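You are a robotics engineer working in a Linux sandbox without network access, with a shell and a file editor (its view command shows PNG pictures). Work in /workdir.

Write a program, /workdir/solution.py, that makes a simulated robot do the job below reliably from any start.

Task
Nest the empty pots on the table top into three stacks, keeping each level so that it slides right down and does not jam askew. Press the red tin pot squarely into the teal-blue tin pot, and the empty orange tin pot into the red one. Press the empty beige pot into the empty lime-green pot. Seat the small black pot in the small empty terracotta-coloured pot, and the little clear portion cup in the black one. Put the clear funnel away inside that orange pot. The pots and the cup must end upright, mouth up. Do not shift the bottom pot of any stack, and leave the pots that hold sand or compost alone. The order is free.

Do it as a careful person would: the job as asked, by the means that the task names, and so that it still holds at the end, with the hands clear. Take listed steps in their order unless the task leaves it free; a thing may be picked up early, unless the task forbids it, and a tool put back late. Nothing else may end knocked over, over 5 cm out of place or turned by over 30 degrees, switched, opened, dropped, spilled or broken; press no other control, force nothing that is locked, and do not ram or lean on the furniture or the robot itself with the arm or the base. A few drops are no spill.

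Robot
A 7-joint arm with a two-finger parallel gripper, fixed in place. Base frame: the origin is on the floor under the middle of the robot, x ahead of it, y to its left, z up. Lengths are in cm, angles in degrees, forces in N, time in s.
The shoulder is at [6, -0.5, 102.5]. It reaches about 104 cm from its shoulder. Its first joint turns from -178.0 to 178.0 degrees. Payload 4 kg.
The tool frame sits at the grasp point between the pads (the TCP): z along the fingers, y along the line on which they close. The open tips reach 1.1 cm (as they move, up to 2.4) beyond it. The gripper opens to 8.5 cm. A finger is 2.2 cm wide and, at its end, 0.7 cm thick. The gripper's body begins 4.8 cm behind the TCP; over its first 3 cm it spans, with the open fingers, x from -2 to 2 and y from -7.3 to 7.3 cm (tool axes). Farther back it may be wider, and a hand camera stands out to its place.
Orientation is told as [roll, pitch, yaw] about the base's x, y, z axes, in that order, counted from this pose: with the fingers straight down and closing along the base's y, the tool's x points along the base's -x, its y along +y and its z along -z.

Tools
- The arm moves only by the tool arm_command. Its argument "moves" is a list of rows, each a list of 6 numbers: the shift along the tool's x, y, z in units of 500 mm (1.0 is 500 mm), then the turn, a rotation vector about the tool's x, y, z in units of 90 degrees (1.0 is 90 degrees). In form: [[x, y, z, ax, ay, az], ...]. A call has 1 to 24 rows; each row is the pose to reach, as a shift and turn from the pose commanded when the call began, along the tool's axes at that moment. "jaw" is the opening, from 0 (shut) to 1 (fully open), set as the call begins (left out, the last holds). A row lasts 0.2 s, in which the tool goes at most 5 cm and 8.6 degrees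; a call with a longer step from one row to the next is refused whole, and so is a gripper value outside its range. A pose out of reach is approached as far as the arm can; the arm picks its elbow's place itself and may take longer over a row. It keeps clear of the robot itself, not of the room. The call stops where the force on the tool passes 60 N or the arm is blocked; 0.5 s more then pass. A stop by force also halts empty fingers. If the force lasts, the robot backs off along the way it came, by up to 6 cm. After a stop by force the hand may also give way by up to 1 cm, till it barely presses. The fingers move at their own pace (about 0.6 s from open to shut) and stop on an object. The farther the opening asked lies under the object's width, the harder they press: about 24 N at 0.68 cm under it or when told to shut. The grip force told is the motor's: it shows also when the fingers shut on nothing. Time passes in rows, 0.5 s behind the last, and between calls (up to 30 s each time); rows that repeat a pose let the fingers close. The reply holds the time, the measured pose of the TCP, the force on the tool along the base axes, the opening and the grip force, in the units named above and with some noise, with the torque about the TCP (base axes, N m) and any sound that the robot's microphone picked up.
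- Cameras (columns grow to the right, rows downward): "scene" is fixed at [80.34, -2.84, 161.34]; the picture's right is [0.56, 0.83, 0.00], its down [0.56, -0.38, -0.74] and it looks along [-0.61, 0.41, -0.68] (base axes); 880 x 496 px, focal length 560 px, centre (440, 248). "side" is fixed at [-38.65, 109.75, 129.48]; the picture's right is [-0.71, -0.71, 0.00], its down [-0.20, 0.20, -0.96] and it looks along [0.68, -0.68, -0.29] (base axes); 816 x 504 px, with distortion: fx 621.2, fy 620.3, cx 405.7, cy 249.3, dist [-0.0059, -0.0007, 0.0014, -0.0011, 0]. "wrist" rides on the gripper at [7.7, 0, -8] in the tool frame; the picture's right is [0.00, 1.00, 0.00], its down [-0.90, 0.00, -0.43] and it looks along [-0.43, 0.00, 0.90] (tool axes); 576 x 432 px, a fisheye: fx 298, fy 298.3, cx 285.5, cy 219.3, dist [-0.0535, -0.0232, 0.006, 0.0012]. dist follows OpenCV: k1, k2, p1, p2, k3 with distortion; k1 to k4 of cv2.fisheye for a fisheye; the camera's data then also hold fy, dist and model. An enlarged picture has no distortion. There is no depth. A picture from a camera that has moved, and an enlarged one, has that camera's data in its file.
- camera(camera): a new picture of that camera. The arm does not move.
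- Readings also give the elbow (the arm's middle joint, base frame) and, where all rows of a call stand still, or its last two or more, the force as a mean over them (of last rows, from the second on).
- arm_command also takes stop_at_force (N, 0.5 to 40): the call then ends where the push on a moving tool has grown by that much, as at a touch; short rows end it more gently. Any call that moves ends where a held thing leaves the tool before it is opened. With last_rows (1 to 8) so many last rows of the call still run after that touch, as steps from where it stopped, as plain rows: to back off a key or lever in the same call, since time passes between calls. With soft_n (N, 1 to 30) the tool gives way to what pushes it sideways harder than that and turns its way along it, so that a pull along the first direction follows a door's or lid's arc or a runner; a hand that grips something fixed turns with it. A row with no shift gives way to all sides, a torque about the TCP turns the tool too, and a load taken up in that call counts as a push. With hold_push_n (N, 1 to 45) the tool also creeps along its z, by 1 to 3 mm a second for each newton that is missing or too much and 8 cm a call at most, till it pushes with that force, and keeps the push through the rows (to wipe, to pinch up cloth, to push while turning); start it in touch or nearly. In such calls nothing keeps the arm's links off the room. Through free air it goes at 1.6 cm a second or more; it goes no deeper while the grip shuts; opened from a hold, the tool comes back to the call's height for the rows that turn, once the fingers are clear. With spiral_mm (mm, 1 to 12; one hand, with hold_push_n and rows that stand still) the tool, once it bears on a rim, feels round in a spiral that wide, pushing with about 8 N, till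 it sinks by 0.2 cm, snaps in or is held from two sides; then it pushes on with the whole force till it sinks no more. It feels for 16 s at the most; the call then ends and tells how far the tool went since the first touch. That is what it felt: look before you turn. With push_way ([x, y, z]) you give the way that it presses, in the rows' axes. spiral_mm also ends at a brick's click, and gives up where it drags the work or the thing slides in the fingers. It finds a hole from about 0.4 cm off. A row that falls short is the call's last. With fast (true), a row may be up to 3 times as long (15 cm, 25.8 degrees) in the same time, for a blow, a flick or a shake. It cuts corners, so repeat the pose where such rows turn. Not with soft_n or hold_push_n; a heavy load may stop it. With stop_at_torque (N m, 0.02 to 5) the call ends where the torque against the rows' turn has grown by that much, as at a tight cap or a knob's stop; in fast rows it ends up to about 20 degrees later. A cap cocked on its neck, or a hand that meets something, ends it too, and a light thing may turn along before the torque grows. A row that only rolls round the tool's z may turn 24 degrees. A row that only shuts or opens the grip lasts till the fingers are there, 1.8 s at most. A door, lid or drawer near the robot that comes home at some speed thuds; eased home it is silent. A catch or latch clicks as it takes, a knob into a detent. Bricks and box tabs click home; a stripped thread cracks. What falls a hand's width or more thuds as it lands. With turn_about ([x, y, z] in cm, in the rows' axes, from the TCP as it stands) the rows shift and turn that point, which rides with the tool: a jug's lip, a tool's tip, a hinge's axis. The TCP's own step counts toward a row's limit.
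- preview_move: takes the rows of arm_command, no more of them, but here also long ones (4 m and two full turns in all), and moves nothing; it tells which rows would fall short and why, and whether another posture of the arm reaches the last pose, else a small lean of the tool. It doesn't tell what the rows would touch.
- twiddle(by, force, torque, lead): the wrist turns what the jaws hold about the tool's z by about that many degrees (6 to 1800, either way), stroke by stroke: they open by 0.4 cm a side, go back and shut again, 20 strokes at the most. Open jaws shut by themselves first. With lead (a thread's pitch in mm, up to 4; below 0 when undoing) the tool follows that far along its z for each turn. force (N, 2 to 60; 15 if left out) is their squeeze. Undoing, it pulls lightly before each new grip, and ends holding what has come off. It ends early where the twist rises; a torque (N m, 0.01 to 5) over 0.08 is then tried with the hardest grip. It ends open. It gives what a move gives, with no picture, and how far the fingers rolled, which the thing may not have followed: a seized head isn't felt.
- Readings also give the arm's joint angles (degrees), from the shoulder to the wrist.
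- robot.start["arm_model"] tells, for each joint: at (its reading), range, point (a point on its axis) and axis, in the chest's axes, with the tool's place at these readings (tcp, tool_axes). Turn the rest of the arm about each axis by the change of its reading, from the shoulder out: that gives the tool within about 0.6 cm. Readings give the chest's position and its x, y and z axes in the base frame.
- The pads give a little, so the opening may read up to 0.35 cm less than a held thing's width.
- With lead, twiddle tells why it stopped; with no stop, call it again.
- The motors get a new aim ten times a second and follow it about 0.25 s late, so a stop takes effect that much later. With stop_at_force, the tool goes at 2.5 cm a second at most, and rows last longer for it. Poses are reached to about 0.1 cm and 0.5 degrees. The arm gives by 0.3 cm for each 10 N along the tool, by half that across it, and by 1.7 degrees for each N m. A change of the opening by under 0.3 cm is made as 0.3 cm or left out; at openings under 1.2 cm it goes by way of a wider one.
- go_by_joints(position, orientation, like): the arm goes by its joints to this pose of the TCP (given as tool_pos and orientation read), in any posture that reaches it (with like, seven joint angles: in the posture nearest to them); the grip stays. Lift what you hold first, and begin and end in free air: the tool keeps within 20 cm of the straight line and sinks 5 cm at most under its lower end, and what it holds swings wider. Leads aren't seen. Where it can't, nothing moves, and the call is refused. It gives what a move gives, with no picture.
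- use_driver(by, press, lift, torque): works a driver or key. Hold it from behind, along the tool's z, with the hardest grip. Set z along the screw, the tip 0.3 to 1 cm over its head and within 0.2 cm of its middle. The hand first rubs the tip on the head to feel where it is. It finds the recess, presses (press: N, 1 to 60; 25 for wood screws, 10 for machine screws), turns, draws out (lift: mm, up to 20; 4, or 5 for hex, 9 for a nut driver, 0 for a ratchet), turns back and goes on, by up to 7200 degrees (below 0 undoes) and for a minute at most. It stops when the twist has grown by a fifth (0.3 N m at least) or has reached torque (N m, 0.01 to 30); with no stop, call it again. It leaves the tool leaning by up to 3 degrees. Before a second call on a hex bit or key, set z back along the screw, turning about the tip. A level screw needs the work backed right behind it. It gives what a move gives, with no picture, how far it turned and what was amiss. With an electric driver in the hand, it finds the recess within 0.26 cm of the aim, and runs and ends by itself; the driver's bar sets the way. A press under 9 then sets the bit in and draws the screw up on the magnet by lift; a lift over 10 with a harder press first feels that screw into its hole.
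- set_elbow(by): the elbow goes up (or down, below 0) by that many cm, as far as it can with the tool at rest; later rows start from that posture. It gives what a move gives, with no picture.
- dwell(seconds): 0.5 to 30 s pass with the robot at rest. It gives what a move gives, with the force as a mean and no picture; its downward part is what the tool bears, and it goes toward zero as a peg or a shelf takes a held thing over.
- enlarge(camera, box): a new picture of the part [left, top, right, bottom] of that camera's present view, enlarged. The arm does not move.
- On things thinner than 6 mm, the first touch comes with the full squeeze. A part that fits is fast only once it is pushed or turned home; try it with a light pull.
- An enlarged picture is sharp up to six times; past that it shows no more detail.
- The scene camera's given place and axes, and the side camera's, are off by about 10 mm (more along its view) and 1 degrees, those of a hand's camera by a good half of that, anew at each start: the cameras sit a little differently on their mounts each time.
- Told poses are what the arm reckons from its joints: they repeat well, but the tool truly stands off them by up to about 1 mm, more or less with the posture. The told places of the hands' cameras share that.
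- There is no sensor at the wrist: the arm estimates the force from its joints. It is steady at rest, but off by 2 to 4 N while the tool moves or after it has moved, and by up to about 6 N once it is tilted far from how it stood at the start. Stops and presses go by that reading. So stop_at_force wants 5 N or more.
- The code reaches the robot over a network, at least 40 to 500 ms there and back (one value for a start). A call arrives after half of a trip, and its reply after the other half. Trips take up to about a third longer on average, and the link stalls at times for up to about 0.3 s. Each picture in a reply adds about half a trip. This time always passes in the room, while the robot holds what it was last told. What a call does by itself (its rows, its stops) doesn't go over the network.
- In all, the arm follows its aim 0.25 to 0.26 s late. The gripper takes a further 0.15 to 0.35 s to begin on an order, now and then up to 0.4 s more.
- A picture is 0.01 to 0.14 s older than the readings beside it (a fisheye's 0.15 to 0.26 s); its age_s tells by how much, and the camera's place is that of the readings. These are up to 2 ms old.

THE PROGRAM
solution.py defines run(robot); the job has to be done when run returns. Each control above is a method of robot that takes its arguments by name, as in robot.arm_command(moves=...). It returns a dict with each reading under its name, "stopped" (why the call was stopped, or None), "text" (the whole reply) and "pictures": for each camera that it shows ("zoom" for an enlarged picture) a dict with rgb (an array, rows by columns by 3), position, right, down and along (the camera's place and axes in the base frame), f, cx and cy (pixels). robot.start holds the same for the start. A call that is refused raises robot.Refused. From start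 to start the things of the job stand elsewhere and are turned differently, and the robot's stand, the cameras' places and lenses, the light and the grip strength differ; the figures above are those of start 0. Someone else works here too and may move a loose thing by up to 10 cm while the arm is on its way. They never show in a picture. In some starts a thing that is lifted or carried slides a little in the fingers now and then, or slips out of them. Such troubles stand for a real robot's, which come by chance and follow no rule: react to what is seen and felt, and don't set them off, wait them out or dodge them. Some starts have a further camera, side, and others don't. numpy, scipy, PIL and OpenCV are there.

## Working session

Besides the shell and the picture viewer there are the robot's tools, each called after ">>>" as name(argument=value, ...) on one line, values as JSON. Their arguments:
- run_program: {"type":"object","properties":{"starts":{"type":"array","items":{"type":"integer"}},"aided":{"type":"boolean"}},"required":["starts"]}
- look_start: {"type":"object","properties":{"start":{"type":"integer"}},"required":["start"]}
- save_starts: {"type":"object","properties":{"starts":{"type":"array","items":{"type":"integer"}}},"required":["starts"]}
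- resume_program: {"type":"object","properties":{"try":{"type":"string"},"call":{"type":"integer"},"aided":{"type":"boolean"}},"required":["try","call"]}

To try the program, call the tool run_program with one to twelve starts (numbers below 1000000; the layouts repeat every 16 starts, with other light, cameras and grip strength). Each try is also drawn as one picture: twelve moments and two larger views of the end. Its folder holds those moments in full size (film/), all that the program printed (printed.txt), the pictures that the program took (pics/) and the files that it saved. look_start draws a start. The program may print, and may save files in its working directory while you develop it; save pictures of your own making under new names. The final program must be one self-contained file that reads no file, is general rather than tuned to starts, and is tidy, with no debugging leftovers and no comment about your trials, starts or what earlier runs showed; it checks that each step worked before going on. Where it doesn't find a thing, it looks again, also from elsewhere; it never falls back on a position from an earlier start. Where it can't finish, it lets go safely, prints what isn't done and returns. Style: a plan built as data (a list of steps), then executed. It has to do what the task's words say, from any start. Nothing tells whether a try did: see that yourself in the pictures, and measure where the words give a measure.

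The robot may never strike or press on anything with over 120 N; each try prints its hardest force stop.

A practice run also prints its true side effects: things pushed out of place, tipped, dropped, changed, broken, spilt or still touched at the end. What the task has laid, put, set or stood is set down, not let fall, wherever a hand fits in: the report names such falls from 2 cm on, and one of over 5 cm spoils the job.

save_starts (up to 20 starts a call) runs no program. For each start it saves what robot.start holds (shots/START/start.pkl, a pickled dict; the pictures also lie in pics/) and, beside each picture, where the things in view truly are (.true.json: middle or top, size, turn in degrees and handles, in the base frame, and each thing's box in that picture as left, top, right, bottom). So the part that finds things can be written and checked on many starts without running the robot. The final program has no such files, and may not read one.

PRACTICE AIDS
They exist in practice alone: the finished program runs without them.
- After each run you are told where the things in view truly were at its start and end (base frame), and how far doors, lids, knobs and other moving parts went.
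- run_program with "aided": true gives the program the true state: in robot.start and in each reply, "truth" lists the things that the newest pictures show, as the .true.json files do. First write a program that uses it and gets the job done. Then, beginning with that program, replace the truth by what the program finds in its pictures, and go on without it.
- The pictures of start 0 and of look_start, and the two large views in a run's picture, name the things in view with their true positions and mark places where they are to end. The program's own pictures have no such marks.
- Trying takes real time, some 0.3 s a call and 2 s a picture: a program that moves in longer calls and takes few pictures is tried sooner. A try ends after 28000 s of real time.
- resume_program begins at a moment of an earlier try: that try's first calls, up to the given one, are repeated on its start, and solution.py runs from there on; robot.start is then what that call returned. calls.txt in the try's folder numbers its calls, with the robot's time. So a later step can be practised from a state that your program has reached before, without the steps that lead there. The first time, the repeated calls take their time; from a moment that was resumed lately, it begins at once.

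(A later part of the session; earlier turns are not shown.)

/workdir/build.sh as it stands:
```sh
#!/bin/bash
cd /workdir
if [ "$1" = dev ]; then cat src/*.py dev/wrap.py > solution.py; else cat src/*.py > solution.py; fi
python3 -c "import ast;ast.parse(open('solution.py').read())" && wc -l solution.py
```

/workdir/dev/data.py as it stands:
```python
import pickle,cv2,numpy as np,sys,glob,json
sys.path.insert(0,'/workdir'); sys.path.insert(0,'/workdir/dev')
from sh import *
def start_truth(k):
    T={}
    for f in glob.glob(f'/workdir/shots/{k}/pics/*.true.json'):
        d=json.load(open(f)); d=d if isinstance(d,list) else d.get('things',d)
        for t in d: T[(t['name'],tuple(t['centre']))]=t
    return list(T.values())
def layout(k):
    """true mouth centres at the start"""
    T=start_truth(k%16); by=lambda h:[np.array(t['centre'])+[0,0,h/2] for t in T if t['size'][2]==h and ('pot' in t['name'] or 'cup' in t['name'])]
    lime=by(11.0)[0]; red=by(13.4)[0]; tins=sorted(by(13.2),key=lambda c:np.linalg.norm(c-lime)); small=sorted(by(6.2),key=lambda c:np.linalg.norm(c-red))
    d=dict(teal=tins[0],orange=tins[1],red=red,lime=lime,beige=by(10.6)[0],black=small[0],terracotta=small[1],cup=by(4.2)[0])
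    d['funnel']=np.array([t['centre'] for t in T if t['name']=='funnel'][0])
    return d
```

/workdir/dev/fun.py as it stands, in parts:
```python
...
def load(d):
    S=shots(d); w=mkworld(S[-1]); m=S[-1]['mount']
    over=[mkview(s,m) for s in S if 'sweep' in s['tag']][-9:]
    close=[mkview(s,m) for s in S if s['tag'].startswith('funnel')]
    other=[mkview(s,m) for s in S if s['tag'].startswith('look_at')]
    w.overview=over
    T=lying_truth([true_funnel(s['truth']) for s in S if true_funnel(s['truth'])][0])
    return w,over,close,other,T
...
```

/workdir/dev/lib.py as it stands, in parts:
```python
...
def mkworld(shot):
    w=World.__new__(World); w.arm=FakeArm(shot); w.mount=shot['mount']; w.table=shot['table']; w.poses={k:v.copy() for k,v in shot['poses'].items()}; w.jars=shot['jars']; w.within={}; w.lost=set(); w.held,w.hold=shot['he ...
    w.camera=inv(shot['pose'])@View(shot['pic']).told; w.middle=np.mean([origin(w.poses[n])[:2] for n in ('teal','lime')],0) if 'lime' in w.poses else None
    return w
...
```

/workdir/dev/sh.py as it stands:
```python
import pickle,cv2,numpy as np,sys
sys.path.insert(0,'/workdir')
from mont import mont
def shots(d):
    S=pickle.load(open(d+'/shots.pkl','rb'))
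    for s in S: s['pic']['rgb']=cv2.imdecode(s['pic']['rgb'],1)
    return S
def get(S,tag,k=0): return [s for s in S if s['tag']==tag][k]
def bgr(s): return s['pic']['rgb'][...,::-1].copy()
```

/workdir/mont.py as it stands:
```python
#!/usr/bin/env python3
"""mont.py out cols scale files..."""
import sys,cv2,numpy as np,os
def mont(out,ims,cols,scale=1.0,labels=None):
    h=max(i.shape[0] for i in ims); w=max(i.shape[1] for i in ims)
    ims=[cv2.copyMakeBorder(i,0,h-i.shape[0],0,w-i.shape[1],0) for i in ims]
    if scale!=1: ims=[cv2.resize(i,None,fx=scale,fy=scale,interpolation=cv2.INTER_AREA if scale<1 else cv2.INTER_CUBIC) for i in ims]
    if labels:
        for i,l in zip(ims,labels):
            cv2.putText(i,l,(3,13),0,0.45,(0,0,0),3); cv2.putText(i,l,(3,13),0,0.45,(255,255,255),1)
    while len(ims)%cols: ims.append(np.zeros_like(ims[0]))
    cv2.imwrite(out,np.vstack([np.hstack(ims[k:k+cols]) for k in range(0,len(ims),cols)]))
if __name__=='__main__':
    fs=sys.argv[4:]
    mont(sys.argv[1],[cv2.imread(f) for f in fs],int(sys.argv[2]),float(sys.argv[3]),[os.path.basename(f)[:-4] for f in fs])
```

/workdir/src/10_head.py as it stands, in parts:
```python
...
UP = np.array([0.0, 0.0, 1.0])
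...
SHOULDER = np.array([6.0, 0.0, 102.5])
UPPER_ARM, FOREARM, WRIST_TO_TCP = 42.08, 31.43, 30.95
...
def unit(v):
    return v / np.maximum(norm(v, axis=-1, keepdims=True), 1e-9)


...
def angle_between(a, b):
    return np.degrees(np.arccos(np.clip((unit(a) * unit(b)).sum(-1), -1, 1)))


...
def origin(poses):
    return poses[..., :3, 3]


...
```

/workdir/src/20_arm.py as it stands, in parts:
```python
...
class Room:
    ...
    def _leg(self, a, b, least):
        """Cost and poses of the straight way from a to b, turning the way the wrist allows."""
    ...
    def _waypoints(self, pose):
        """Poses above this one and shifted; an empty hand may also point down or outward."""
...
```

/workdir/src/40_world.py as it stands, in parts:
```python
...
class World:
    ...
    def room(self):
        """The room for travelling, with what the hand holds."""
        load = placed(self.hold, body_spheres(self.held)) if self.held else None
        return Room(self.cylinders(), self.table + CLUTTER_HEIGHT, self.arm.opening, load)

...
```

```bash
cd /workdir && cat dev/wrap.py dev/slip.py dev/sb.sh dev/rb.sh dev/resume.py dev/sum.sh; ls runs | tail -30
```

```text
# ---- dev wrapper
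import pickle,time,traceback
_L=open('log.txt','w'); _J=open('joints.txt','w')
def log(*a): print(*[np.round(x,2).tolist() if isinstance(x,(np.ndarray,float,np.floating)) else x for x in a],file=_L,flush=True)
KIND={'teal':('tin',13.2),'red':('tin',13.4),'orange':('tin',13.2),'lime':('fibre',11.0),'beige':('fibre',10.6),'terracotta':('spare',6.2),'black':('spare',6.2),'cup':('portion',4.2),'funnel':('funnel',None)}
SHOTS=[]; TAG=['start']; ST={}
def true_of(name,pose,truth=None):
    truth=truth or ST['truth']
    if truth is None: return ''
    c=transform(pose,UP*(-SHAPES[name].height/2 if name in SHAPES else 4.0))
    T=[t for t in truth if t['name'].startswith(KIND[name][0]) and KIND[name][1] in (None,t['size'][2])]
    if not T: return '(no truth)'
    t=min(T,key=lambda t:norm(t['centre']-c))
    return f"err {np.round(c-t['centre'],2).tolist()} tilt {tilt(pose):.1f}/{t['tilt']}"
def wrapm(cls,meth,after=None,before=None):
    f=getattr(cls,meth)
    def g(self,*a,**k):
        TAG.append(meth+':'+','.join(x if isinstance(x,str) else x.thing for x in a if isinstance(x,(str,Step))))
        if before: before(self,*a,**k)
        try: r=f(self,*a,**k)
        finally: TAG.pop()
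        if after: after(self,r,*a,**k)
        return r
    setattr(cls,meth,g); return g
def ind(): return f"{ST['time']:6.1f} #{len(SHOTS)-1:<3d}"+' '*len(TAG)
class Spy:
    def __init__(s,robot): s.r=robot; s.start=robot.start; s.Refused=robot.Refused; ST.update(truth=robot.start.get('truth'),time=0)
    def __getattr__(s,k):
        f=getattr(s.r,k)
        def g(**kw):
            r=f(**kw); ST['truth']=r.get('truth'); ST['time']=r.get('time',ST['time'])
            if k=='camera':
                w=ST['world']; p=r['pictures']['wrist']
                SHOTS.append(dict(tag='/'.join(TAG[1:]),cam='wrist',pose=w.arm.pose,opening=w.arm.opening,truth=r.get('truth'),mount=w.mount,table=w.table,poses=dict(w.poses),held=(w.held,w.hold),jars=list(w.jars),pic={k:(cv2.imencode('.png',v)[1] if k=='rgb' else v) for k,v in p.items()}))
            elif 'time:' in r['text']:
                if k!='dwell':
                    P=ST['world'].arm.__class__.pose.fget(type('X',(),{'reading':r})); wr,el,ro=posture(P[None])
                    print(ST['time'],k,kw.get('by',''),'j',r['joint angles'],'az',round(azimuth(wr[0]-SHOULDER)),'off',np.round(r['elbow']-el[0],1).tolist(),'room',round(ro[0],1),file=_J,flush=True)
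                pre=r['text'][:r['text'].index('time:')].strip(); post=[r[k] for k in r if 'sound' in k or 'heard' in k]
                if post or r['stopped'] or (pre and 'changed by as much' not in pre): log(ind(),'!!',k,pre[:130],post or '',r['contact_force'])
            return r
        return g
def _fitlog(self,r,name,*a,**k): ST['fit']=r
wrapm(World,'match',lambda s,r,*a,**k: ST.setdefault('m',[]).append(r[0]))
wrapm(World,'track',lambda s,r,n,v: log(ind(),'track',n,len(v),r,np.array(ST['m'][:1]+sorted(ST['m'][1:])[::-1][:3]),origin(s.poses[n]),true_of(n,s.poses[n])),lambda *a: ST.update(m=[]))
wrapm(World,'fit_nested',lambda s,r,n,v,p: log(ind(),'nested',n,len(v),r[0],'shift',origin(r[1])-origin(p),true_of(n,r[1])))
wrapm(World,'measure_held',lambda s,r,v: log(ind(),'held',support([v],s.held,s.arm.pose@s.hold)[0],origin(s.hold)-origin(ST['hold']),pose_gap(s.hold,ST['hold'])[1],true_of(s.held,s.arm.pose@s.hold)),lambda s,v: ST.update(hold=s.hold))
wrapm(World,'find_within',lambda s,r,n,t,seat: log(ind(),'within',n,r,np.array(ST['m'][-2:]),'rise',s.poses[n][2,3]-s.poses[t][2,3],'off',level_distance(origin(s.poses[n]),origin(s.poses[t])),true_of(n,s.poses[n])))
wrapm(World,'level',lambda s,r,*a: log(ind(),'level',*r))
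wrapm(World,'calibrate',lambda s,r,v: log(ind(),'calibrate',len(v),'table',s.table,'mount',origin(s.mount),Rotation.from_matrix(s.mount[:3,:3]).as_rotvec(degrees=True),*[f"\n           {n} {np.round(origin(p),2).tolist()} {true_of(n,p)}" for n,p in s.poses.items() if len(v)>9]))
wrapm(World,'find_jars',lambda s,r: log(ind(),'jars',np.array(s.jars)))
for m in ('locate','seek','inspect','sweep','find_table','look_at'): wrapm(World,m,None,(lambda m:lambda s,*a,**k: m in('locate','sweep') and log(ind(),m,*a))(m))
def _pose(s,r,poses,scores,why):
    i=np.argmax((poses==r).all((1,2))); log(ind(),'pose',why,'score',scores[i],'of',int(np.isfinite(scores).sum()),'at',origin(r),'tilt',180-tilt(r))
wrapm(Job,'best_pose',_pose)
def _state(tag):
    def f(s,*a,**k):
        arm=getattr(s,'arm',s); w=ST['world']; l=arm.reading
        log(ind(),tag,'z',l['tool_pos'][2],'F',l['contact_force'],'w',l['gripper_width'],l['finger_force'],true_of(w.held,arm.pose@w.hold) if w.held else '')
    return f
for m in ('grasp','take','carry_to','lower'): wrapm(Job,m,_state(m))
_arr=Arm._arrive
def _arrive(s,poses,*a,**k):
    try: return _arr(s,poses,*a,**k)
    except StepFailed:
        g=poses[-1]; log(ind(),'SHORT',np.array(pose_gap(s.pose,g)),'goal',origin(g),'x',g[:3,0],'z',g[:3,2],'room',posture(g[None])[2],'j',s.reading['joint angles'],'elbow',s.reading['elbow'],posture(g[None])[1],s.reading['text'][:200].replace('\n',' ')); raise
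Arm._arrive=_arrive
wrapm(Room,'route',lambda s,r,a,b: r is None and log(ind(),'NOROUTE',origin(a),a[:3,2],origin(b),b[:3,2],*s.margins([a,b])))
wrapm(Arm,'press_down',_state('pressed'))
wrapm(Arm,'set_jaw',lambda s,r,w: 'let_go' in TAG[-1] and _state('opened')(s)); wrapm(Job,'let_go')
for m in ('hover_over','sees_target','right_funnel','put_back'): wrapm(Job,m)
wrapm(Job,'recover',None,lambda s,st: log(ind(),'RECOVER',traceback.format_exc().strip().splitlines()[-1]))
wrapm(Job,'carry_out',lambda s,r,st: log(ind(),'==>',r,'cpu',round(time.process_time()),'MB',__import__('resource').getrusage(0).ru_maxrss//1024),lambda s,st: log(ind(),'== STEP',st.text))
_init=World.__init__
def _i(s,*a): _init(s,*a); ST['world']=s
World.__init__=_i
_run=run
def run(robot):
    try: _run(Spy(robot))
    except Exception: log(traceback.format_exc()); print(traceback.format_exc()[-300:])
    pickle.dump(SHOTS,open('shots.pkl','wb'))

# ---- dev: pinch a pot at a chosen side and lift it
def _run(robot):
    job=Job(robot); w,arm=job.world,job.arm
    s=pickle.load(open(f'/workdir/runs/{DEV_RUN}/shots.pkl','rb'))[DEV_SHOT]
    w.mount,w.table,w.poses,w.jars=s['mount'],s['table'],dict(s['poses']),s['jars']
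    h=pinching(DEV_THING,DEV_DEPTH); arm.go(backed_off(arm.pose,5))
    def choose():
        poses=np.array([w.poses[DEV_THING]@make_pose(0,rotation(UP,DEV_SIDE))@g for g,_ in h.grips[::5]])
        return job.best_pose(poses,w.workroom(2.4,DEV_THING).comfort(poses),'x')
    import dataclasses
    h=dataclasses.replace(h,**globals().get('DEV_H',{}))
    job.grasp(DEV_THING,h,choose); print('w',arm.opening,arm.reading['finger_force'])
    def show():
        r=robot.r.camera(camera='scene'); print(r.get('time'),[(t['centre'],t['tilt']) for t in r['truth'] if t['name'].startswith(KIND[DEV_THING][0]) and level_distance(t['centre'],origin(w.poses[DEV_THING]))<16])
    z=arm.pose[2,3]
    try: arm.go(moved(arm.pose,globals().get('DEV_LIFT',7)*UP),globals().get('DEV_V',1.0)); print('held')
    except StepFailed as e: print(str(e)[22:40],round(arm.pose[2,3]-z,1))
    show(); show(); arm.rest(2); show()
#!/bin/bash
cd /workdir; ./build.sh dev; echo "DEV_RUN,DEV_SHOT,DEV_THING,DEV_DEPTH,DEV_SIDE='$1',$2,'$3',$4,$5" >> solution.py; echo "$6" >> solution.py; cat dev/slip.py >> solution.py
#!/bin/bash
# dev/rb.sh RUN SHOT STEP FORCE
cd /workdir; ./build.sh dev; echo "DEV_RUN,DEV_SHOT,DEV_STEP,DEV_FORCE='$1',$2,$3,$4" >> solution.py; cat dev/resume.py >> solution.py

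# ---- dev: begin at a later step with the world of an earlier try
def _survey(w):
    s=pickle.load(open(f'/workdir/runs/{DEV_RUN}/shots.pkl','rb'))[DEV_SHOT]
    w.mount,w.table,w.poses,w.jars=s['mount'],s['table'],dict(s['poses']),s['jars']
    w.middle=np.mean([origin(w.poses[n])[:2] for n in ('teal','lime')],0)+(7,0)
    w.poses.pop('funnel',None); w.sweep()
World.survey=_survey
PLAN[:]=PLAN[DEV_STEP:]
_fp=Job.funnel_picks
def _picks(s,h):
    poses,scores=_fp(s,h)
    if s.taken_at is None and any(h is x for x in (ACROSS_THE_FUNNEL,*MAKESHIFTS)[:DEV_FORCE]): scores=scores-np.inf
    return poses,scores
Job.funnel_picks=_picks
#!/bin/bash
# short digest of a run
for d in /workdir/runs/$1*; do echo "### $(basename $d)"; grep "RECOVER\|Traceback\|Error\|thud\|NOROUTE\|SHORT\|False\|leaves\|left the" $d/log.txt | cut -c1-150 | sed 's/<run_path>.StepFailed://; s/  */ /g' | head -${2:-12}; done
026_start46
027_start34
027_start45
027_start48
027_start50
027_start52
027_start55
028_start56
028_start57
028_start58
028_start59
028_start60
028_start61
028_start62
028_start63
028_start65
028_start67
028_start69
028_start70
029_start45
030_start45
031_start56
031_start60
031_start61
031_start62
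031_start67
031_start70
032_start62
033_start62
034_start62
```

```bash
cd /workdir && ./build.sh && cp solution.py dev/baseline_solution.py && grep -n "DEV_\|pickle\|open(" solution.py
```

```text
1627 solution.py
```

>>> run_program(starts=[71,72,73,74,75,76])

```text
start 71: the program ran to its end; ended at 673 s after 310 calls; force stops 0; side effects: none; picture: runs/035_start71/film.png
truly, at the start (base frame, cm): tin plant pot middle [51.0, 34.8, 91.7], turned -25.0 degrees; tin plant pot middle [29.7, 29.7, 91.6], turned 135.0 degrees; tin plant pot middle [44.4, 12.6, 91.6], turned -90.0 degrees; fibre plant pot middle [49.9, 51.1, 90.3], turned 135.0 degrees; fibre plant pot middle [35.4, 45.3, 90.5], turned 135.0 degrees; spare nursery pot middle [65.1, 32.5, 88.1], turned 135.0 degrees; spare nursery pot middle [15.7, 65.8, 88.1], turned 45.0 degrees; portion cup middle [11.3, 58.0, 87.1], turned 135.0 degrees; funnel middle [24.4, 51.2, 86.6], turned 100.0 degrees; pebble middle [16.0, 41.7, 90.9], turned -57.0 degrees; cork stopper middle [21.3, 15.6, 87.2], turned -175.0 degrees; cork stopper middle [10.8, 24.4, 87.2], turned 135.0 degrees; planting stick middle [28.9, 15.6, 85.2], turned 99.0 degrees; terrarium middle [7.9, 41.9, 98.5], turned 135.0 degrees; pebble middle [6.9, 44.4, 91.0], turned -176.0 degrees; pebble middle [21.3, 50.1, 85.9], turned 173.0 degrees
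truly, at the end (base frame, cm): tin plant pot middle [29.9, 29.5, 95.4], turned -13.0 degrees; tin plant pot middle [29.9, 29.5, 91.6], turned 134.0 degrees; tin plant pot middle [29.9, 29.5, 98.2], turned -81.0 degrees; fibre plant pot middle [35.5, 45.4, 92.8], turned -151.0 degrees; fibre plant pot middle [35.5, 45.4, 90.5], turned 134.0 degrees; spare nursery pot middle [15.6, 66.0, 90.3], turned -170.0 degrees; spare nursery pot middle [15.6, 66.0, 88.1], turned 42.0 degrees; portion cup middle [15.7, 66.0, 89.7], turned -94.0 degrees; funnel middle [29.9, 29.6, 96.0], turned -48.0 degrees; cork stopper middle [21.3, 15.6, 87.2], turned -175.0 degrees; planting stick middle [28.9, 15.6, 85.2], turned 99.0 degrees; pebble middle [16.0, 41.7, 90.9], turned -57.0 degrees; cork stopper middle [10.8, 24.4, 87.2], turned 135.0 degrees; terrarium middle [7.9, 41.9, 98.5], turned 135.0 degrees; pebble middle [6.9, 44.4, 91.0], turned -176.0 degrees; pebble middle [21.3, 50.1, 85.9], turned 173.0 degrees
All steps are done.

start 72: the program ran to its end; ended at 666 s after 319 calls; force stops 0; side effects: none; picture: runs/035_start72/film.png
truly, at the start (base frame, cm): tin plant pot middle [51.0, 41.9, 91.7], turned -25.0 degrees; tin plant pot middle [29.7, 36.8, 91.6], turned 135.0 degrees; tin plant pot middle [43.0, 19.4, 91.6], turned 147.0 degrees; fibre plant pot middle [49.9, 58.2, 90.3], turned 135.0 degrees; fibre plant pot middle [35.4, 52.3, 90.5], turned 135.0 degrees; spare nursery pot middle [65.1, 39.6, 88.1], turned 135.0 degrees; spare nursery pot middle [16.4, 73.1, 88.1], turned -73.0 degrees; portion cup middle [11.3, 65.1, 87.1], turned 135.0 degrees; funnel middle [24.4, 58.2, 86.6], turned 100.0 degrees; planting stick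 middle [28.9, 22.6, 85.2], turned 99.0 degrees; cork stopper middle [21.3, 22.7, 87.2], turned -175.0 degrees
truly, at the end (base frame, cm): tin plant pot middle [29.9, 36.7, 95.4], turned 54.0 degrees; tin plant pot middle [29.8, 36.8, 91.6], turned 134.0 degrees; tin plant pot middle [29.9, 36.7, 97.7], turned 179.0 degrees; fibre plant pot middle [35.3, 52.1, 92.8], turned 64.0 degrees; fibre plant pot middle [35.2, 52.1, 90.5], turned 139.0 degrees; spare nursery pot middle [16.9, 73.3, 90.5], turned -145.0 degrees; spare nursery pot middle [16.9, 73.3, 88.1], turned -74.0 degrees; portion cup middle [16.8, 73.0, 89.9], turned 30.0 degrees; funnel middle [30.0, 36.7, 95.5], turned -47.0 degrees; cork stopper middle [21.3, 22.7, 87.2], turned -175.0 degrees; planting stick middle [28.9, 22.6, 85.2], turned 99.0 degrees; cork stopper middle [10.8, 31.5, 87.2], turned 135.0 degrees; pebble middle [16.0, 48.8, 90.9], turned -57.0 degrees; terrarium middle [7.9, 48.9, 98.5], turned 135.0 degrees; pebble middle [6.9, 51.5, 91.0], turned -176.0 degrees
All steps are done.

start 73: the program ran to its end; ended at 625 s after 308 calls; force stops 0; side effects: none; picture: runs/035_start73/film.png
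truly, at the start (base frame, cm): tin plant pot middle [54.5, 38.4, 91.7], turned -25.0 degrees; tin plant pot middle [33.2, 33.2, 91.6], turned 135.0 degrees; tin plant pot middle [47.5, 17.5, 91.6], turned -37.0 degrees; fibre plant pot middle [53.4, 54.7, 90.3], turned 135.0 degrees; fibre plant pot middle [38.9, 48.8, 90.5], turned 135.0 degrees; spare nursery pot middle [68.6, 36.1, 88.1], turned 135.0 degrees; spare nursery pot middle [20.0, 68.4, 88.1], turned 133.0 degrees; portion cup middle [14.8, 61.5, 87.1], turned 135.0 degrees; funnel middle [28.0, 54.7, 86.6], turned 100.0 degrees; planting stick middle [32.4, 19.1, 85.2], turned 99.0 degrees; cork stopper middle [24.8, 19.1, 87.2], turned -175.0 degrees
truly, at the end (base frame, cm): tin plant pot middle [33.3, 33.2, 95.6], turned 46.0 degrees; tin plant pot middle [33.3, 33.2, 91.6], turned 137.0 degrees; tin plant pot middle [33.3, 33.2, 97.8], turned 23.0 degrees; fibre plant pot middle [38.9, 48.6, 93.0], turned 65.0 degrees; fibre plant pot middle [38.8, 48.6, 90.5], turned 137.0 degrees; spare nursery pot middle [20.2, 68.3, 90.3], turned 165.0 degrees; spare nursery pot middle [20.2, 68.3, 88.1], turned 134.0 degrees; portion cup middle [20.2, 68.2, 89.7], turned 9.0 degrees; funnel middle [33.2, 33.2, 95.6], turned -57.0 degrees; cork stopper middle [24.8, 19.1, 87.2], turned -175.0 degrees; planting stick middle [32.4, 19.1, 85.2], turned 99.0 degrees; pebble middle [19.5, 45.2, 90.9], turned -57.0 degrees; cork stopper middle [14.4, 27.9, 87.2], turned 135.0 degrees; terrarium middle [11.4, 45.4, 98.5], turned 135.0 degrees; pebble middle [10.4, 48.0, 91.0], turned -176.0 degrees
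All steps are done.

start 74: the program ran to its end; ended at 701 s after 316 calls; force stops 0; side effects: none; picture: runs/035_start74/film.png
truly, at the start (base frame, cm): tin plant pot middle [47.5, 38.4, 91.7], turned -25.0 degrees; tin plant pot middle [26.2, 33.2, 91.6], turned 135.0 degrees; tin plant pot middle [42.2, 16.1, 91.6], turned -148.0 degrees; fibre plant pot middle [46.4, 54.7, 90.3], turned 135.0 degrees; fibre plant pot middle [31.8, 48.8, 90.5], turned 135.0 degrees; spare nursery pot middle [61.9, 32.8, 88.1], turned -129.0 degrees; spare nursery pot middle [13.9, 68.4, 88.1], turned 77.0 degrees; portion cup middle [7.8, 61.5, 87.1], turned 135.0 degrees; funnel middle [20.9, 54.7, 86.6], turned 100.0 degrees; cork stopper middle [17.8, 19.1, 87.2], turned -175.0 degrees; planting stick middle [25.3, 19.1, 85.2], turned 99.0 degrees; pebble middle [12.5, 45.2, 90.9], turned -57.0 degrees; cork stopper middle [7.3, 27.9, 87.2], turned 135.0 degrees; terrarium middle [4.3, 45.4, 98.5], turned 135.0 degrees; pebble middle [3.3, 48.0, 91.0], turned -176.0 degrees; pebble middle [17.7, 53.6, 85.9], turned 173.0 degrees
truly, at the end (base frame, cm): tin plant pot middle [26.3, 33.2, 95.4], turned 55.0 degrees; tin plant pot middle [26.3, 33.2, 91.6], turned 135.0 degrees; tin plant pot middle [26.3, 33.2, 97.7], turned -126.0 degrees; fibre plant pot middle [31.9, 48.7, 92.5], turned 37.0 degrees; fibre plant pot middle [31.9, 48.7, 90.5], turned 139.0 degrees; spare nursery pot middle [13.8, 68.6, 90.5], turned -89.0 degrees; spare nursery pot middle [13.8, 68.6, 88.1], turned 77.0 degrees; portion cup middle [13.8, 68.6, 89.9], turned -24.0 degrees; funnel middle [26.5, 33.2, 95.4], turned -47.0 degrees; cork stopper middle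 [17.8, 19.1, 87.2], turned -175.0 degrees; planting stick middle [25.3, 19.1, 85.2], turned 99.0 degrees; pebble middle [12.5, 45.2, 90.9], turned -57.0 degrees; cork stopper middle [7.3, 27.9, 87.2], turned 135.0 degrees; terrarium middle [4.3, 45.4, 98.5], turned 135.0 degrees; pebble middle [3.3, 48.0, 91.0], turned -176.0 degrees; pebble middle [17.7, 53.6, 85.9], turned 173.0 degrees
All steps are done.

start 75: the program ran to its end; ended at 88 s after 50 calls; force stops 0; side effects: none; picture: runs/035_start75/film.png
truly, at the start (base frame, cm): tin plant pot middle [51.0, 34.8, 91.7], turned -25.0 degrees; tin plant pot middle [29.7, 29.7, 91.6], turned 135.0 degrees; tin plant pot middle [43.3, 12.9, 91.6], turned -8.0 degrees; fibre plant pot middle [49.9, 51.1, 90.3], turned 135.0 degrees; fibre plant pot middle [35.4, 45.3, 90.5], turned 135.0 degrees; spare nursery pot middle [65.1, 32.5, 88.1], turned 135.0 degrees; spare nursery pot middle [18.4, 63.6, 88.1], turned 135.0 degrees; portion cup middle [11.3, 58.0, 87.1], turned 135.0 degrees; funnel middle [24.4, 51.2, 86.6], turned 100.0 degrees; terrarium middle [7.9, 41.9, 98.5], turned 135.0 degrees; pebble middle [6.9, 44.4, 91.0], turned -176.0 degrees; pebble middle [16.0, 41.7, 90.9], turned -57.0 degrees; cork stopper middle [10.8, 24.4, 87.2], turned 135.0 degrees; pebble middle [21.3, 50.1, 85.9], turned 173.0 degrees; cork stopper middle [21.3, 15.6, 87.2], turned -175.0 degrees; planting stick middle [30.3, 53.2, 85.2], turned 78.0 degrees
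truly, at the end (base frame, cm): tin plant pot middle [51.0, 34.8, 91.7], turned -25.0 degrees; tin plant pot middle [29.7, 29.7, 91.6], turned 135.0 degrees; tin plant pot middle [43.3, 12.9, 91.6], turned -8.0 degrees; fibre plant pot middle [49.9, 51.1, 90.3], turned 135.0 degrees; fibre plant pot middle [35.4, 45.3, 90.5], turned 135.0 degrees; spare nursery pot middle [65.1, 32.5, 88.1], turned 135.0 degrees; spare nursery pot middle [18.4, 63.6, 88.1], turned 135.0 degrees; portion cup middle [11.3, 58.0, 87.1], turned 135.0 degrees; funnel middle [24.4, 51.2, 86.6], turned 100.0 degrees; planting stick middle [28.9, 15.6, 85.2], turned 99.0 degrees; cork stopper middle [21.3, 15.6, 87.2], turned -175.0 degrees; cork stopper middle [10.8, 24.4, 87.2], turned 135.0 degrees; pebble middle [16.0, 41.7, 90.9], turned -57.0 degrees; planting stick middle [55.7, 39.2, 85.2], turned 105.0 degrees; terrarium middle [7.9, 41.9, 98.5], turned 135.0 degrees; pebble middle [21.3, 50.1, 85.9], turned 173.0 degrees
Nothing is done: there is no place to look from

start 76: the program ran to its end; ended at 590 s after 308 calls; force stops 0; side effects: none; picture: runs/035_start76/film.png
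truly, at the start (base frame, cm): tin plant pot middle [43.9, 41.9, 91.7], turned -25.0 degrees; tin plant pot middle [22.6, 36.8, 91.6], turned 135.0 degrees; tin plant pot middle [34.4, 27.4, 91.6], turned 38.0 degrees; fibre plant pot middle [42.8, 58.2, 90.3], turned 135.0 degrees; fibre plant pot middle [28.3, 52.3, 90.5], turned 135.0 degrees; spare nursery pot middle [58.0, 39.6, 88.1], turned 135.0 degrees; spare nursery pot middle [11.3, 70.7, 88.1], turned 135.0 degrees; portion cup middle [4.2, 65.1, 87.1], turned 135.0 degrees; funnel middle [17.4, 58.2, 86.6], turned 100.0 degrees; planting stick middle [21.8, 22.6, 85.2], turned 99.0 degrees; cork stopper middle [14.2, 22.7, 87.2], turned -175.0 degrees
truly, at the end (base frame, cm): tin plant pot middle [22.9, 36.8, 95.4], turned 64.0 degrees; tin plant pot middle [22.9, 36.7, 91.6], turned 135.0 degrees; tin plant pot middle [22.8, 36.8, 98.2], turned 47.0 degrees; fibre plant pot middle [28.4, 52.0, 92.5], turned 36.0 degrees; fibre plant pot middle [28.4, 52.0, 90.5], turned 138.0 degrees; spare nursery pot middle [11.8, 70.8, 90.4], turned -126.0 degrees; spare nursery pot middle [11.8, 70.8, 88.1], turned 136.0 degrees; portion cup middle [11.7, 70.4, 89.8], turned -2.0 degrees; funnel middle [23.1, 36.9, 96.0], turned -86.0 degrees; cork stopper middle [14.2, 22.7, 87.2], turned -175.0 degrees; planting stick middle [21.8, 22.6, 85.2], turned 99.0 degrees; pebble middle [8.9, 48.8, 90.9], turned -57.0 degrees; cork stopper middle [3.8, 31.5, 87.2], turned 135.0 degrees; terrarium middle [0.8, 48.9, 98.5], turned 135.0 degrees; pebble middle [-0.2, 51.5, 91.0], turned -176.0 degrees
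All steps are done.
```

```bash
cd /workdir; ls runs/035_start75 runs/035_start75/pics | head -60; cut -c1-200 runs/035_start75/calls.txt | tail -45
```

```text
runs/035_start75:
calls.txt
film
film.png
pics
printed.txt
solution.py

runs/035_start75/pics:
000_scene.json
000_scene.png
000_side.json
000_side.png
000_wrist.json
000_wrist.png
005_wrist.json
005_wrist.png
010_wrist.json
010_wrist.png
015_wrist.json
015_wrist.png
019_wrist.json
019_wrist.png
022_wrist.json
022_wrist.png
026_wrist.json
026_wrist.png
029_wrist.json
029_wrist.png
033_wrist.json
033_wrist.png
036_wrist.json
036_wrist.png
040_wrist.json
040_wrist.png
045_wrist.json
045_wrist.png
049_wrist.json
049_wrist.png
053_wrist.json
053_wrist.png
057_wrist.json
057_wrist.png
062_wrist.json
062_wrist.png
6 11.2 s arm_command
7 12.3 s dwell
8 12.3 s camera
9 18.8 s arm_command
10 19.7 s arm_command
11 20.8 s dwell
12 20.8 s camera
13 23.2 s arm_command
14 24.3 s dwell
15 24.4 s camera
16 26.6 s arm_command
17 27.6 s dwell
18 27.7 s camera
19 31.5 s arm_command
20 32.5 s dwell
21 32.6 s camera
22 34.6 s arm_command
23 35.6 s dwell
24 35.7 s camera
25 39.9 s arm_command
26 41.0 s dwell
27 41.0 s camera
28 43.0 s arm_command
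29 44.1 s dwell
30 44.1 s camera
31 46.5 s arm_command
32 47.6 s dwell
33 47.6 s camera
34 50.3 s arm_command
35 51.2 s arm_command
36 52.3 s dwell
37 52.3 s camera
38 66.2 s arm_command
39 67.3 s dwell
40 67.3 s camera
41 70.8 s arm_command
42 71.8 s dwell
43 71.9 s camera
44 76.3 s arm_command
45 77.4 s dwell
46 77.5 s camera
47 83.7 s arm_command
48 87.0 s arm_command
49 88.0 s dwell
50 88.1 s camera
```

View /workdir/runs/035_start75/film.png

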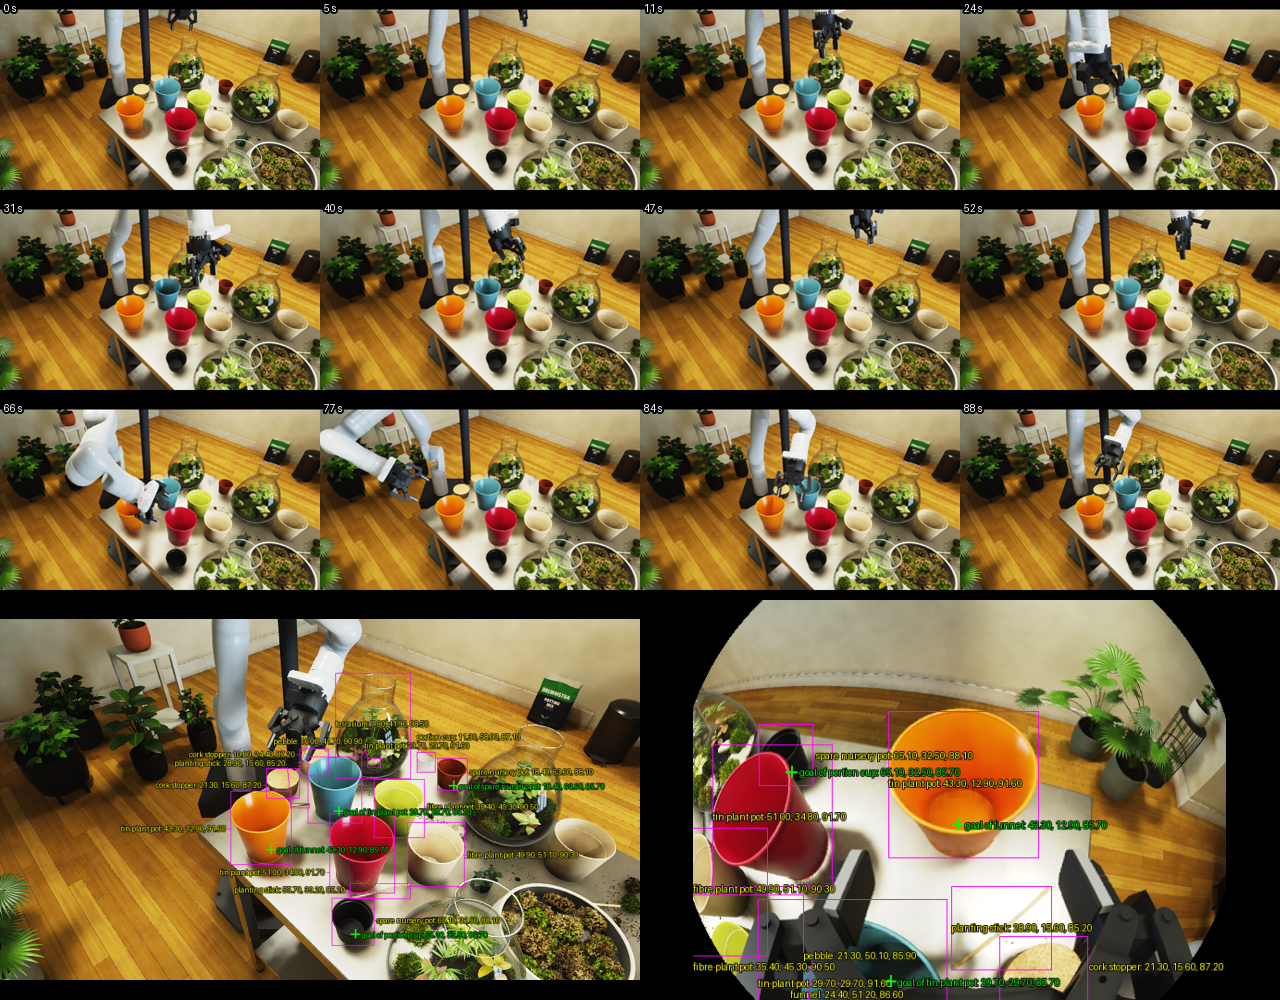

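```bash
cd /workdir && ./build.sh dev && echo "PLAN[:]=[]" >> solution.py
```

```text
1710 solution.py
```

>>> run_program(starts=[75], aided=true)

```text
start 75: the program ran to its end; ended at 123 s after 58 calls; force stops 0; side effects: none; picture: runs/036_start75/film.png
truly, at the start (base frame, cm): tin plant pot middle [51.0, 34.8, 91.7], turned -25.0 degrees; tin plant pot middle [29.7, 29.7, 91.6], turned 135.0 degrees; tin plant pot middle [43.3, 12.9, 91.6], turned -8.0 degrees; fibre plant pot middle [49.9, 51.1, 90.3], turned 135.0 degrees; fibre plant pot middle [35.4, 45.3, 90.5], turned 135.0 degrees; spare nursery pot middle [65.1, 32.5, 88.1], turned 135.0 degrees; spare nursery pot middle [18.4, 63.6, 88.1], turned 135.0 degrees; portion cup middle [11.3, 58.0, 87.1], turned 135.0 degrees; funnel middle [24.4, 51.2, 86.6], turned 100.0 degrees; terrarium middle [7.9, 41.9, 98.5], turned 135.0 degrees; pebble middle [6.9, 44.4, 91.0], turned -176.0 degrees; pebble middle [16.0, 41.7, 90.9], turned -57.0 degrees; cork stopper middle [10.8, 24.4, 87.2], turned 135.0 degrees; pebble middle [21.3, 50.1, 85.9], turned 173.0 degrees; cork stopper middle [21.3, 15.6, 87.2], turned -175.0 degrees; planting stick middle [30.3, 53.2, 85.2], turned 78.0 degrees
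truly, at the end (base frame, cm): tin plant pot middle [51.0, 34.8, 91.7], turned -25.0 degrees; tin plant pot middle [29.7, 29.7, 91.6], turned 135.0 degrees; tin plant pot middle [43.3, 12.9, 91.6], turned -8.0 degrees; fibre plant pot middle [49.9, 51.1, 90.3], turned 135.0 degrees; fibre plant pot middle [35.4, 45.3, 90.5], turned 135.0 degrees; spare nursery pot middle [65.1, 32.5, 88.1], turned 135.0 degrees; spare nursery pot middle [18.4, 63.6, 88.1], turned 135.0 degrees; portion cup middle [11.3, 58.0, 87.1], turned 135.0 degrees; funnel middle [24.4, 51.2, 86.6], turned 100.0 degrees; pebble middle [16.0, 41.7, 90.9], turned -57.0 degrees; terrarium middle [7.9, 41.9, 98.5], turned 135.0 degrees; cork stopper middle [10.8, 24.4, 87.2], turned 135.0 degrees; pebble middle [6.9, 44.4, 91.0], turned -176.0 degrees; cork stopper middle [21.3, 15.6, 87.2], turned -175.0 degrees; planting stick middle [28.9, 15.6, 85.2], turned 99.0 degrees; pebble middle [21.3, 50.1, 85.9], turned 173.0 degrees
All steps are done.
```

```bash
cd /workdir && cut -c1-220 runs/036_start75/log.txt; tail -12 runs/036_start75/joints.txt; cat runs/035_start75/pics/062_wrist.json | head -c 900; head -3 runs/035_start75/calls.txt; cat dev/lib.py
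```

```text
  11.4 #1     level 0.7300000190734863 84.45 [42.31, 38.64]
  11.4 #1     sweep
  52.0 #10   level 0.699999988079071 83.45 [39.7, 37.17]
  52.0 #10   calibrate 9 table 85.13 mount [-0.33, 0.22, 0.14] [-0.9, -0.15, -0.12]
  52.0 #10   jars [[7.81, 41.94], [34.21, 73.74], [75.01, 48.84], [67.81, 71.04]]
  91.5 #14    NOROUTE [32.87, 18.98, 106.79] [0.69, -0.41, -0.6] [26.21, 36.81, 110.88] [0.26, -0.46, -0.85] [7.38, 6.78] [2.15, 2.47]
  91.5 #14    NOROUTE [32.87, 18.98, 106.79] [0.69, -0.41, -0.6] [26.77, 34.67, 112.0] [0.23, -0.33, -0.92] [7.38, 6.83] [2.15, 6.33]
  91.5 #14    NOROUTE [32.87, 18.98, 106.79] [0.69, -0.41, -0.6] [24.99, 38.03, 109.66] [0.33, -0.54, -0.77] [7.38, 4.49] [2.15, 0.85]
 113.7 #16   calibrate 15 table 85.04 mount [-0.41, 0.04, 0.26] [-1.09, -0.03, -0.08] 
           teal [29.72, 29.73, 98.24] err [0.02, 0.03, 0.04] tilt 0.0/0 
           red [51.07, 34.85, 98.44] err [0.07, 0.05, 0.04] tilt 0.0/0 
           orange [43.41, 12.92, 98.24] err [0.11, 0.02, 0.04] tilt 0.0/0 
           lime [35.46, 45.27, 96.04] err [0.06, -0.03, 0.04] tilt 0.0/0 
           beige [49.88, 51.1, 95.64] err [-0.02, 0.0, 0.04] tilt 0.0/0 
           terracotta [18.54, 63.62, 91.24] err [0.14, 0.02, 0.04] tilt 0.0/0 
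           black [65.09, 32.58, 91.24] err [-0.01, 0.08, 0.04] tilt 0.0/0
 113.7 #16   jars [[7.81, 41.94], [34.21, 73.74], [75.01, 48.84], [67.81, 71.04]]
 113.7 #16   pose to withdraw score 5.13 of 33 at [23.9, 31.23, 121.04] tilt 0.0
47.2 arm_command  j [71.4, 28.4, 1.5, 42.0, -3.9, 95.8, 41.5] az 71 off [0.3, -0.2, 0.0] room 4.2
50.9 arm_command  j [68.1, 26.1, 10.9, 49.1, -5.7, 85.0, 3.0] az 63 off [-1.0, 0.5, -0.0] room 5.9
69.8 arm_command  j [11.3, 44.3, 6.4, 43.5, -41.6, 107.3, 40.7] az 9 off [-0.1, 0.5, 0.0] room 4.5
74.2 arm_command  j [75.8, 12.0, 12.2, 96.6, 39.3, 59.9, -15.1] az 66 off [-0.9, 0.4, -0.0] room 3.6
79.9 arm_command  j [-7.1, 24.3, 27.7, 88.3, -43.6, 103.8, 88.1] az -26 off [2.4, 4.4, -0.5] room 9.0
87.1 arm_command  j [105.7, 15.3, 66.3, 109.0, 31.9, 44.7, -75.3] az 53 off [-6.5, 6.0, -1.1] room 2.2
90.4 arm_command  j [108.6, 9.6, 33.0, 118.2, 46.8, 77.7, -126.2] az 80 off [-3.0, 0.6, -0.2] room 2.1
100.8 arm_command  j [80.6, 6.5, 30.5, 56.5, 12.4, 87.9, -1.9] az 56 off [-1.3, 0.9, 0.0] room 0.8
106.0 arm_command  j [73.0, 11.6, 16.5, 49.2, 1.8, 97.7, 96.8] az 62 off [-0.8, 0.6, 0.0] room 3.3
107.9 arm_command  j [85.3, 9.4, 15.6, 84.6, 15.7, 89.3, 79.8] az 73 off [-1.0, 0.3, -0.0] room 2.3
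112.7 arm_command  j [82.5, 10.2, 4.8, 86.1, 22.0, 89.7, 133.5] az 79 off [0.0, -0.0, 0.0] room 2.7
122.6 arm_command  j [67.8, 7.0, 9.7, 68.7, -1.3, 104.0, 151.6] az 60 off [-0.1, 0.1, -0.1] room 1.1
{"position": [31.22, 19.93, 117.75], "right": [-0.4995, -0.8664, -0.0009], "down": [-0.7639, 0.4409, -0.4711], "along": [0.4085, -0.2347, -0.8821], "f": 298.0, "cx": 285.5, "cy": 219.3, "fy": 298.3, "dist": [-0.0535, -0.0232, 0.006, 0.0012], "model": "fisheye", "age_s": 0.203}1 5.4 s go_by_joints
2 6.4 s arm_command
3 7.4 s dwell
import glob,sys,time
sys.path.insert(0,'/workdir/dev')
from data import *
for _f in sorted(glob.glob('/workdir/src/*.py')): exec(compile(open(_f).read(),_f,'exec'))
np.set_printoptions(precision=2,suppress=True,linewidth=200)
def mkview(s,mount=np.eye(4)):
    v=View(s['pic']); v.pose=v.told@mount; v.rgb=s['pic']['rgb']; v.tag=s['tag']
    if s['cam']=='wrist':
        for h in hand_hulls(s['opening']): v.hide(transform(s['pose'],h))
    return v
def draw(v,items,zoom=1,gamma=1,mask=True):
    im=(255*(v.rgb[...,::-1]/255.)**gamma).astype(np.uint8); im=cv2.resize(im,None,fx=zoom,fy=zoom,interpolation=cv2.INTER_CUBIC)
    if mask:
        c,_=cv2.findContours(cv2.resize(v.clear,None,fx=zoom,fy=zoom).astype(np.uint8),cv2.RETR_LIST,cv2.CHAIN_APPROX_NONE); cv2.drawContours(im,c,-1,(255,255,0),1)
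    for name,pose in items:
        t=Trace(v,name,pose,.05)
        for sg,col in ((1,(255,0,255)),(-1,(0,160,0))):
            for p in (t.uv+t.normals*t.scale*sg*t.line.half_width[:,None])[0][t.visible[0]]:
                cv2.circle(im,tuple((((p+.5)*zoom-.5)*8).astype(int).tolist()),8,col,-1,cv2.LINE_AA,3)
    return im
class FakeArm:
    def __init__(s,shot): s.pose=shot['pose']; s.opening=shot['opening']
def mkworld(shot):
    w=World.__new__(World); w.arm=FakeArm(shot); w.mount=shot['mount']; w.table=shot['table']; w.poses={k:v.copy() for k,v in shot['poses'].items()}; w.jars=shot['jars']; w.within={}; w.lost=set(); w.held,w.hold=shot['held']; w.overview=[]
    w.camera=inv(shot['pose'])@View(shot['pic']).told; w.middle=np.mean([origin(w.poses[n])[:2] for n in ('teal','lime')],0) if 'lime' in w.poses else None
    return w
def mkjob(shot):
    j=Job.__new__(Job); j.world=mkworld(shot); j.arm=j.world.arm; return j
```

```bash
cd /workdir && cat dev/data.py | head -30; cat > /tmp/r1.py <<'E'
import sys; sys.path.insert(0,'/workdir/dev')
from lib import *
S=load('036_start75') if 'load' in globals() else None
s=S[14]; w=mkworld(s); room=w.room(); a=s['pose']
def parts(poses):
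    x, z = poses[:, :3, 0], poses[:, :3, 2]
    wrist = poses[:, :3, 3] - WRIST_TO_TCP * z
    span = norm(wrist - SHOULDER, axis=1, keepdims=True)
    out = (wrist - SHOULDER) / span
    along = np.minimum((UPPER_ARM ** 2 - FOREARM ** 2 + span ** 2) / (2 * span), UPPER_ARM)
    above = unit(UP - out * out[:, 2:])
    elbow = SHOULDER + along * out + np.sqrt(UPPER_ARM ** 2 - along ** 2) * above
    forearm = unit(wrist - elbow)
    side = unit(np.cross(out, above))
    bend_axis = unit(np.cross(z, forearm))
    return np.array([span[:,0],np.degrees(np.arctan2(out[:, 1], out[:, 0])),90 - angle_between(elbow - SHOULDER, out * [1, 1, 0]),angle_between(bend_axis, side),angle_between(forearm, z),angle_between(x, np.cross(bend_axis, z))]).T
print(origin(a),a[:3,2],parts(a[None]))
W=room._waypoints(a); print(len(W))
ok=[v for v in W if room._leg(a,v,(0.5,0))[1]]
print(len(ok))
for v in ok[::3]: print(origin(v),v[:3,2],parts(v[None])[0])
E
python3 /tmp/r1.py
```

```text
import pickle,cv2,numpy as np,sys,glob,json
sys.path.insert(0,'/workdir'); sys.path.insert(0,'/workdir/dev')
from sh import *
def start_truth(k):
    T={}
    for f in glob.glob(f'/workdir/shots/{k}/pics/*.true.json'):
        d=json.load(open(f)); d=d if isinstance(d,list) else d.get('things',d)
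        for t in d: T[(t['name'],tuple(t['centre']))]=t
    return list(T.values())
def layout(k):
    """true mouth centres at the start"""
    T=start_truth(k%16); by=lambda h:[np.array(t['centre'])+[0,0,h/2] for t in T if t['size'][2]==h and ('pot' in t['name'] or 'cup' in t['name'])]
    lime=by(11.0)[0]; red=by(13.4)[0]; tins=sorted(by(13.2),key=lambda c:np.linalg.norm(c-lime)); small=sorted(by(6.2),key=lambda c:np.linalg.norm(c-red))
    d=dict(teal=tins[0],orange=tins[1],red=red,lime=lime,beige=by(10.6)[0],black=small[0],terracotta=small[1],cup=by(4.2)[0])
    d['funnel']=np.array([t['centre'] for t in T if t['name']=='funnel'][0])
    return dTraceback (most recent call last):
  File "/tmp/r1.py", line 4, in <module>
    s=S[14]; w=mkworld(s); room=w.room(); a=s['pose']
      ~^^^^
TypeError: 'NoneType' object is not subscriptable
```

```bash
cd /workdir && cat dev/sh.py | head -20; ls dev
```

```text
import pickle,cv2,numpy as np,sys
sys.path.insert(0,'/workdir')
from mont import mont
def shots(d):
    S=pickle.load(open(d+'/shots.pkl','rb'))
    for s in S: s['pic']['rgb']=cv2.imdecode(s['pic']['rgb'],1)
    return S
def get(S,tag,k=0): return [s for s in S if s['tag']==tag][k]
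def bgr(s): return s['pic']['rgb'][...,::-1].copy()
base.py
baseline_solution.py
cam.py
data.py
devlog.py
e1.py
e2.py
e3.py
e4.py
e5.py
e6.py
ed.py
fun.py
lib.py
mem.py
rb.sh
resume.py
s1.py
s10.py
s2.py
s3.py
s4.py
s5.py
s6.py
s7.py
s8.py
s9.py
sb.sh
sh.py
slip.py
sum.sh
t1.py
t2.py
t3.py
t4.py
t5.py
t6.py
t7.py
t_lying.py
t_room.py
t_route.py
wrap.py
x_collect.py
x_press.py
x_repress.py
x_standing.py
```

```bash
cd /workdir && sed -i "s|S=load('036_start75') if 'load' in globals() else None|S=shots('/workdir/runs/036_start75')|" /tmp/r1.py && python3 /tmp/r1.py
```

```text
[ 32.87  18.98 106.79] [ 0.69 -0.41 -0.6 ] [[ 39.31  80.15   9.29  49.19  82.54 130.58]]
28
19
[ 32.87  18.98 106.79] [ 0.69 -0.41 -0.6 ] [ 39.31  80.15   9.29  49.19  82.54 130.58]
[ 37.77  22.44 106.79] [ 0.69 -0.41 -0.6 ] [ 43.05  73.49  14.73  52.31  79.52 125.65]
[ 32.87  18.98 110.79] [ 0.69 -0.41 -0.6 ] [ 41.75  80.15   6.06  48.68  87.78 124.54]
[ 24.41  24.02 110.79] [ 0.69 -0.41 -0.6 ] [ 45.45  94.66  12.03  41.46  97.87 132.59]
[ 24.41  24.02 114.79] [ 0.69 -0.41 -0.6 ] [ 47.92  94.66   9.8   42.38 103.33 127.6 ]
[ 24.41  24.02 119.79] [ 0.69 -0.41 -0.6 ] [ 51.27  94.66   7.99  44.25 109.94 121.11]
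[ 43.49  26.48 130.79] [ 0.69 -0.41 -0.6 ] [ 63.03  67.6   15.79  54.66 103.28  85.22]
```

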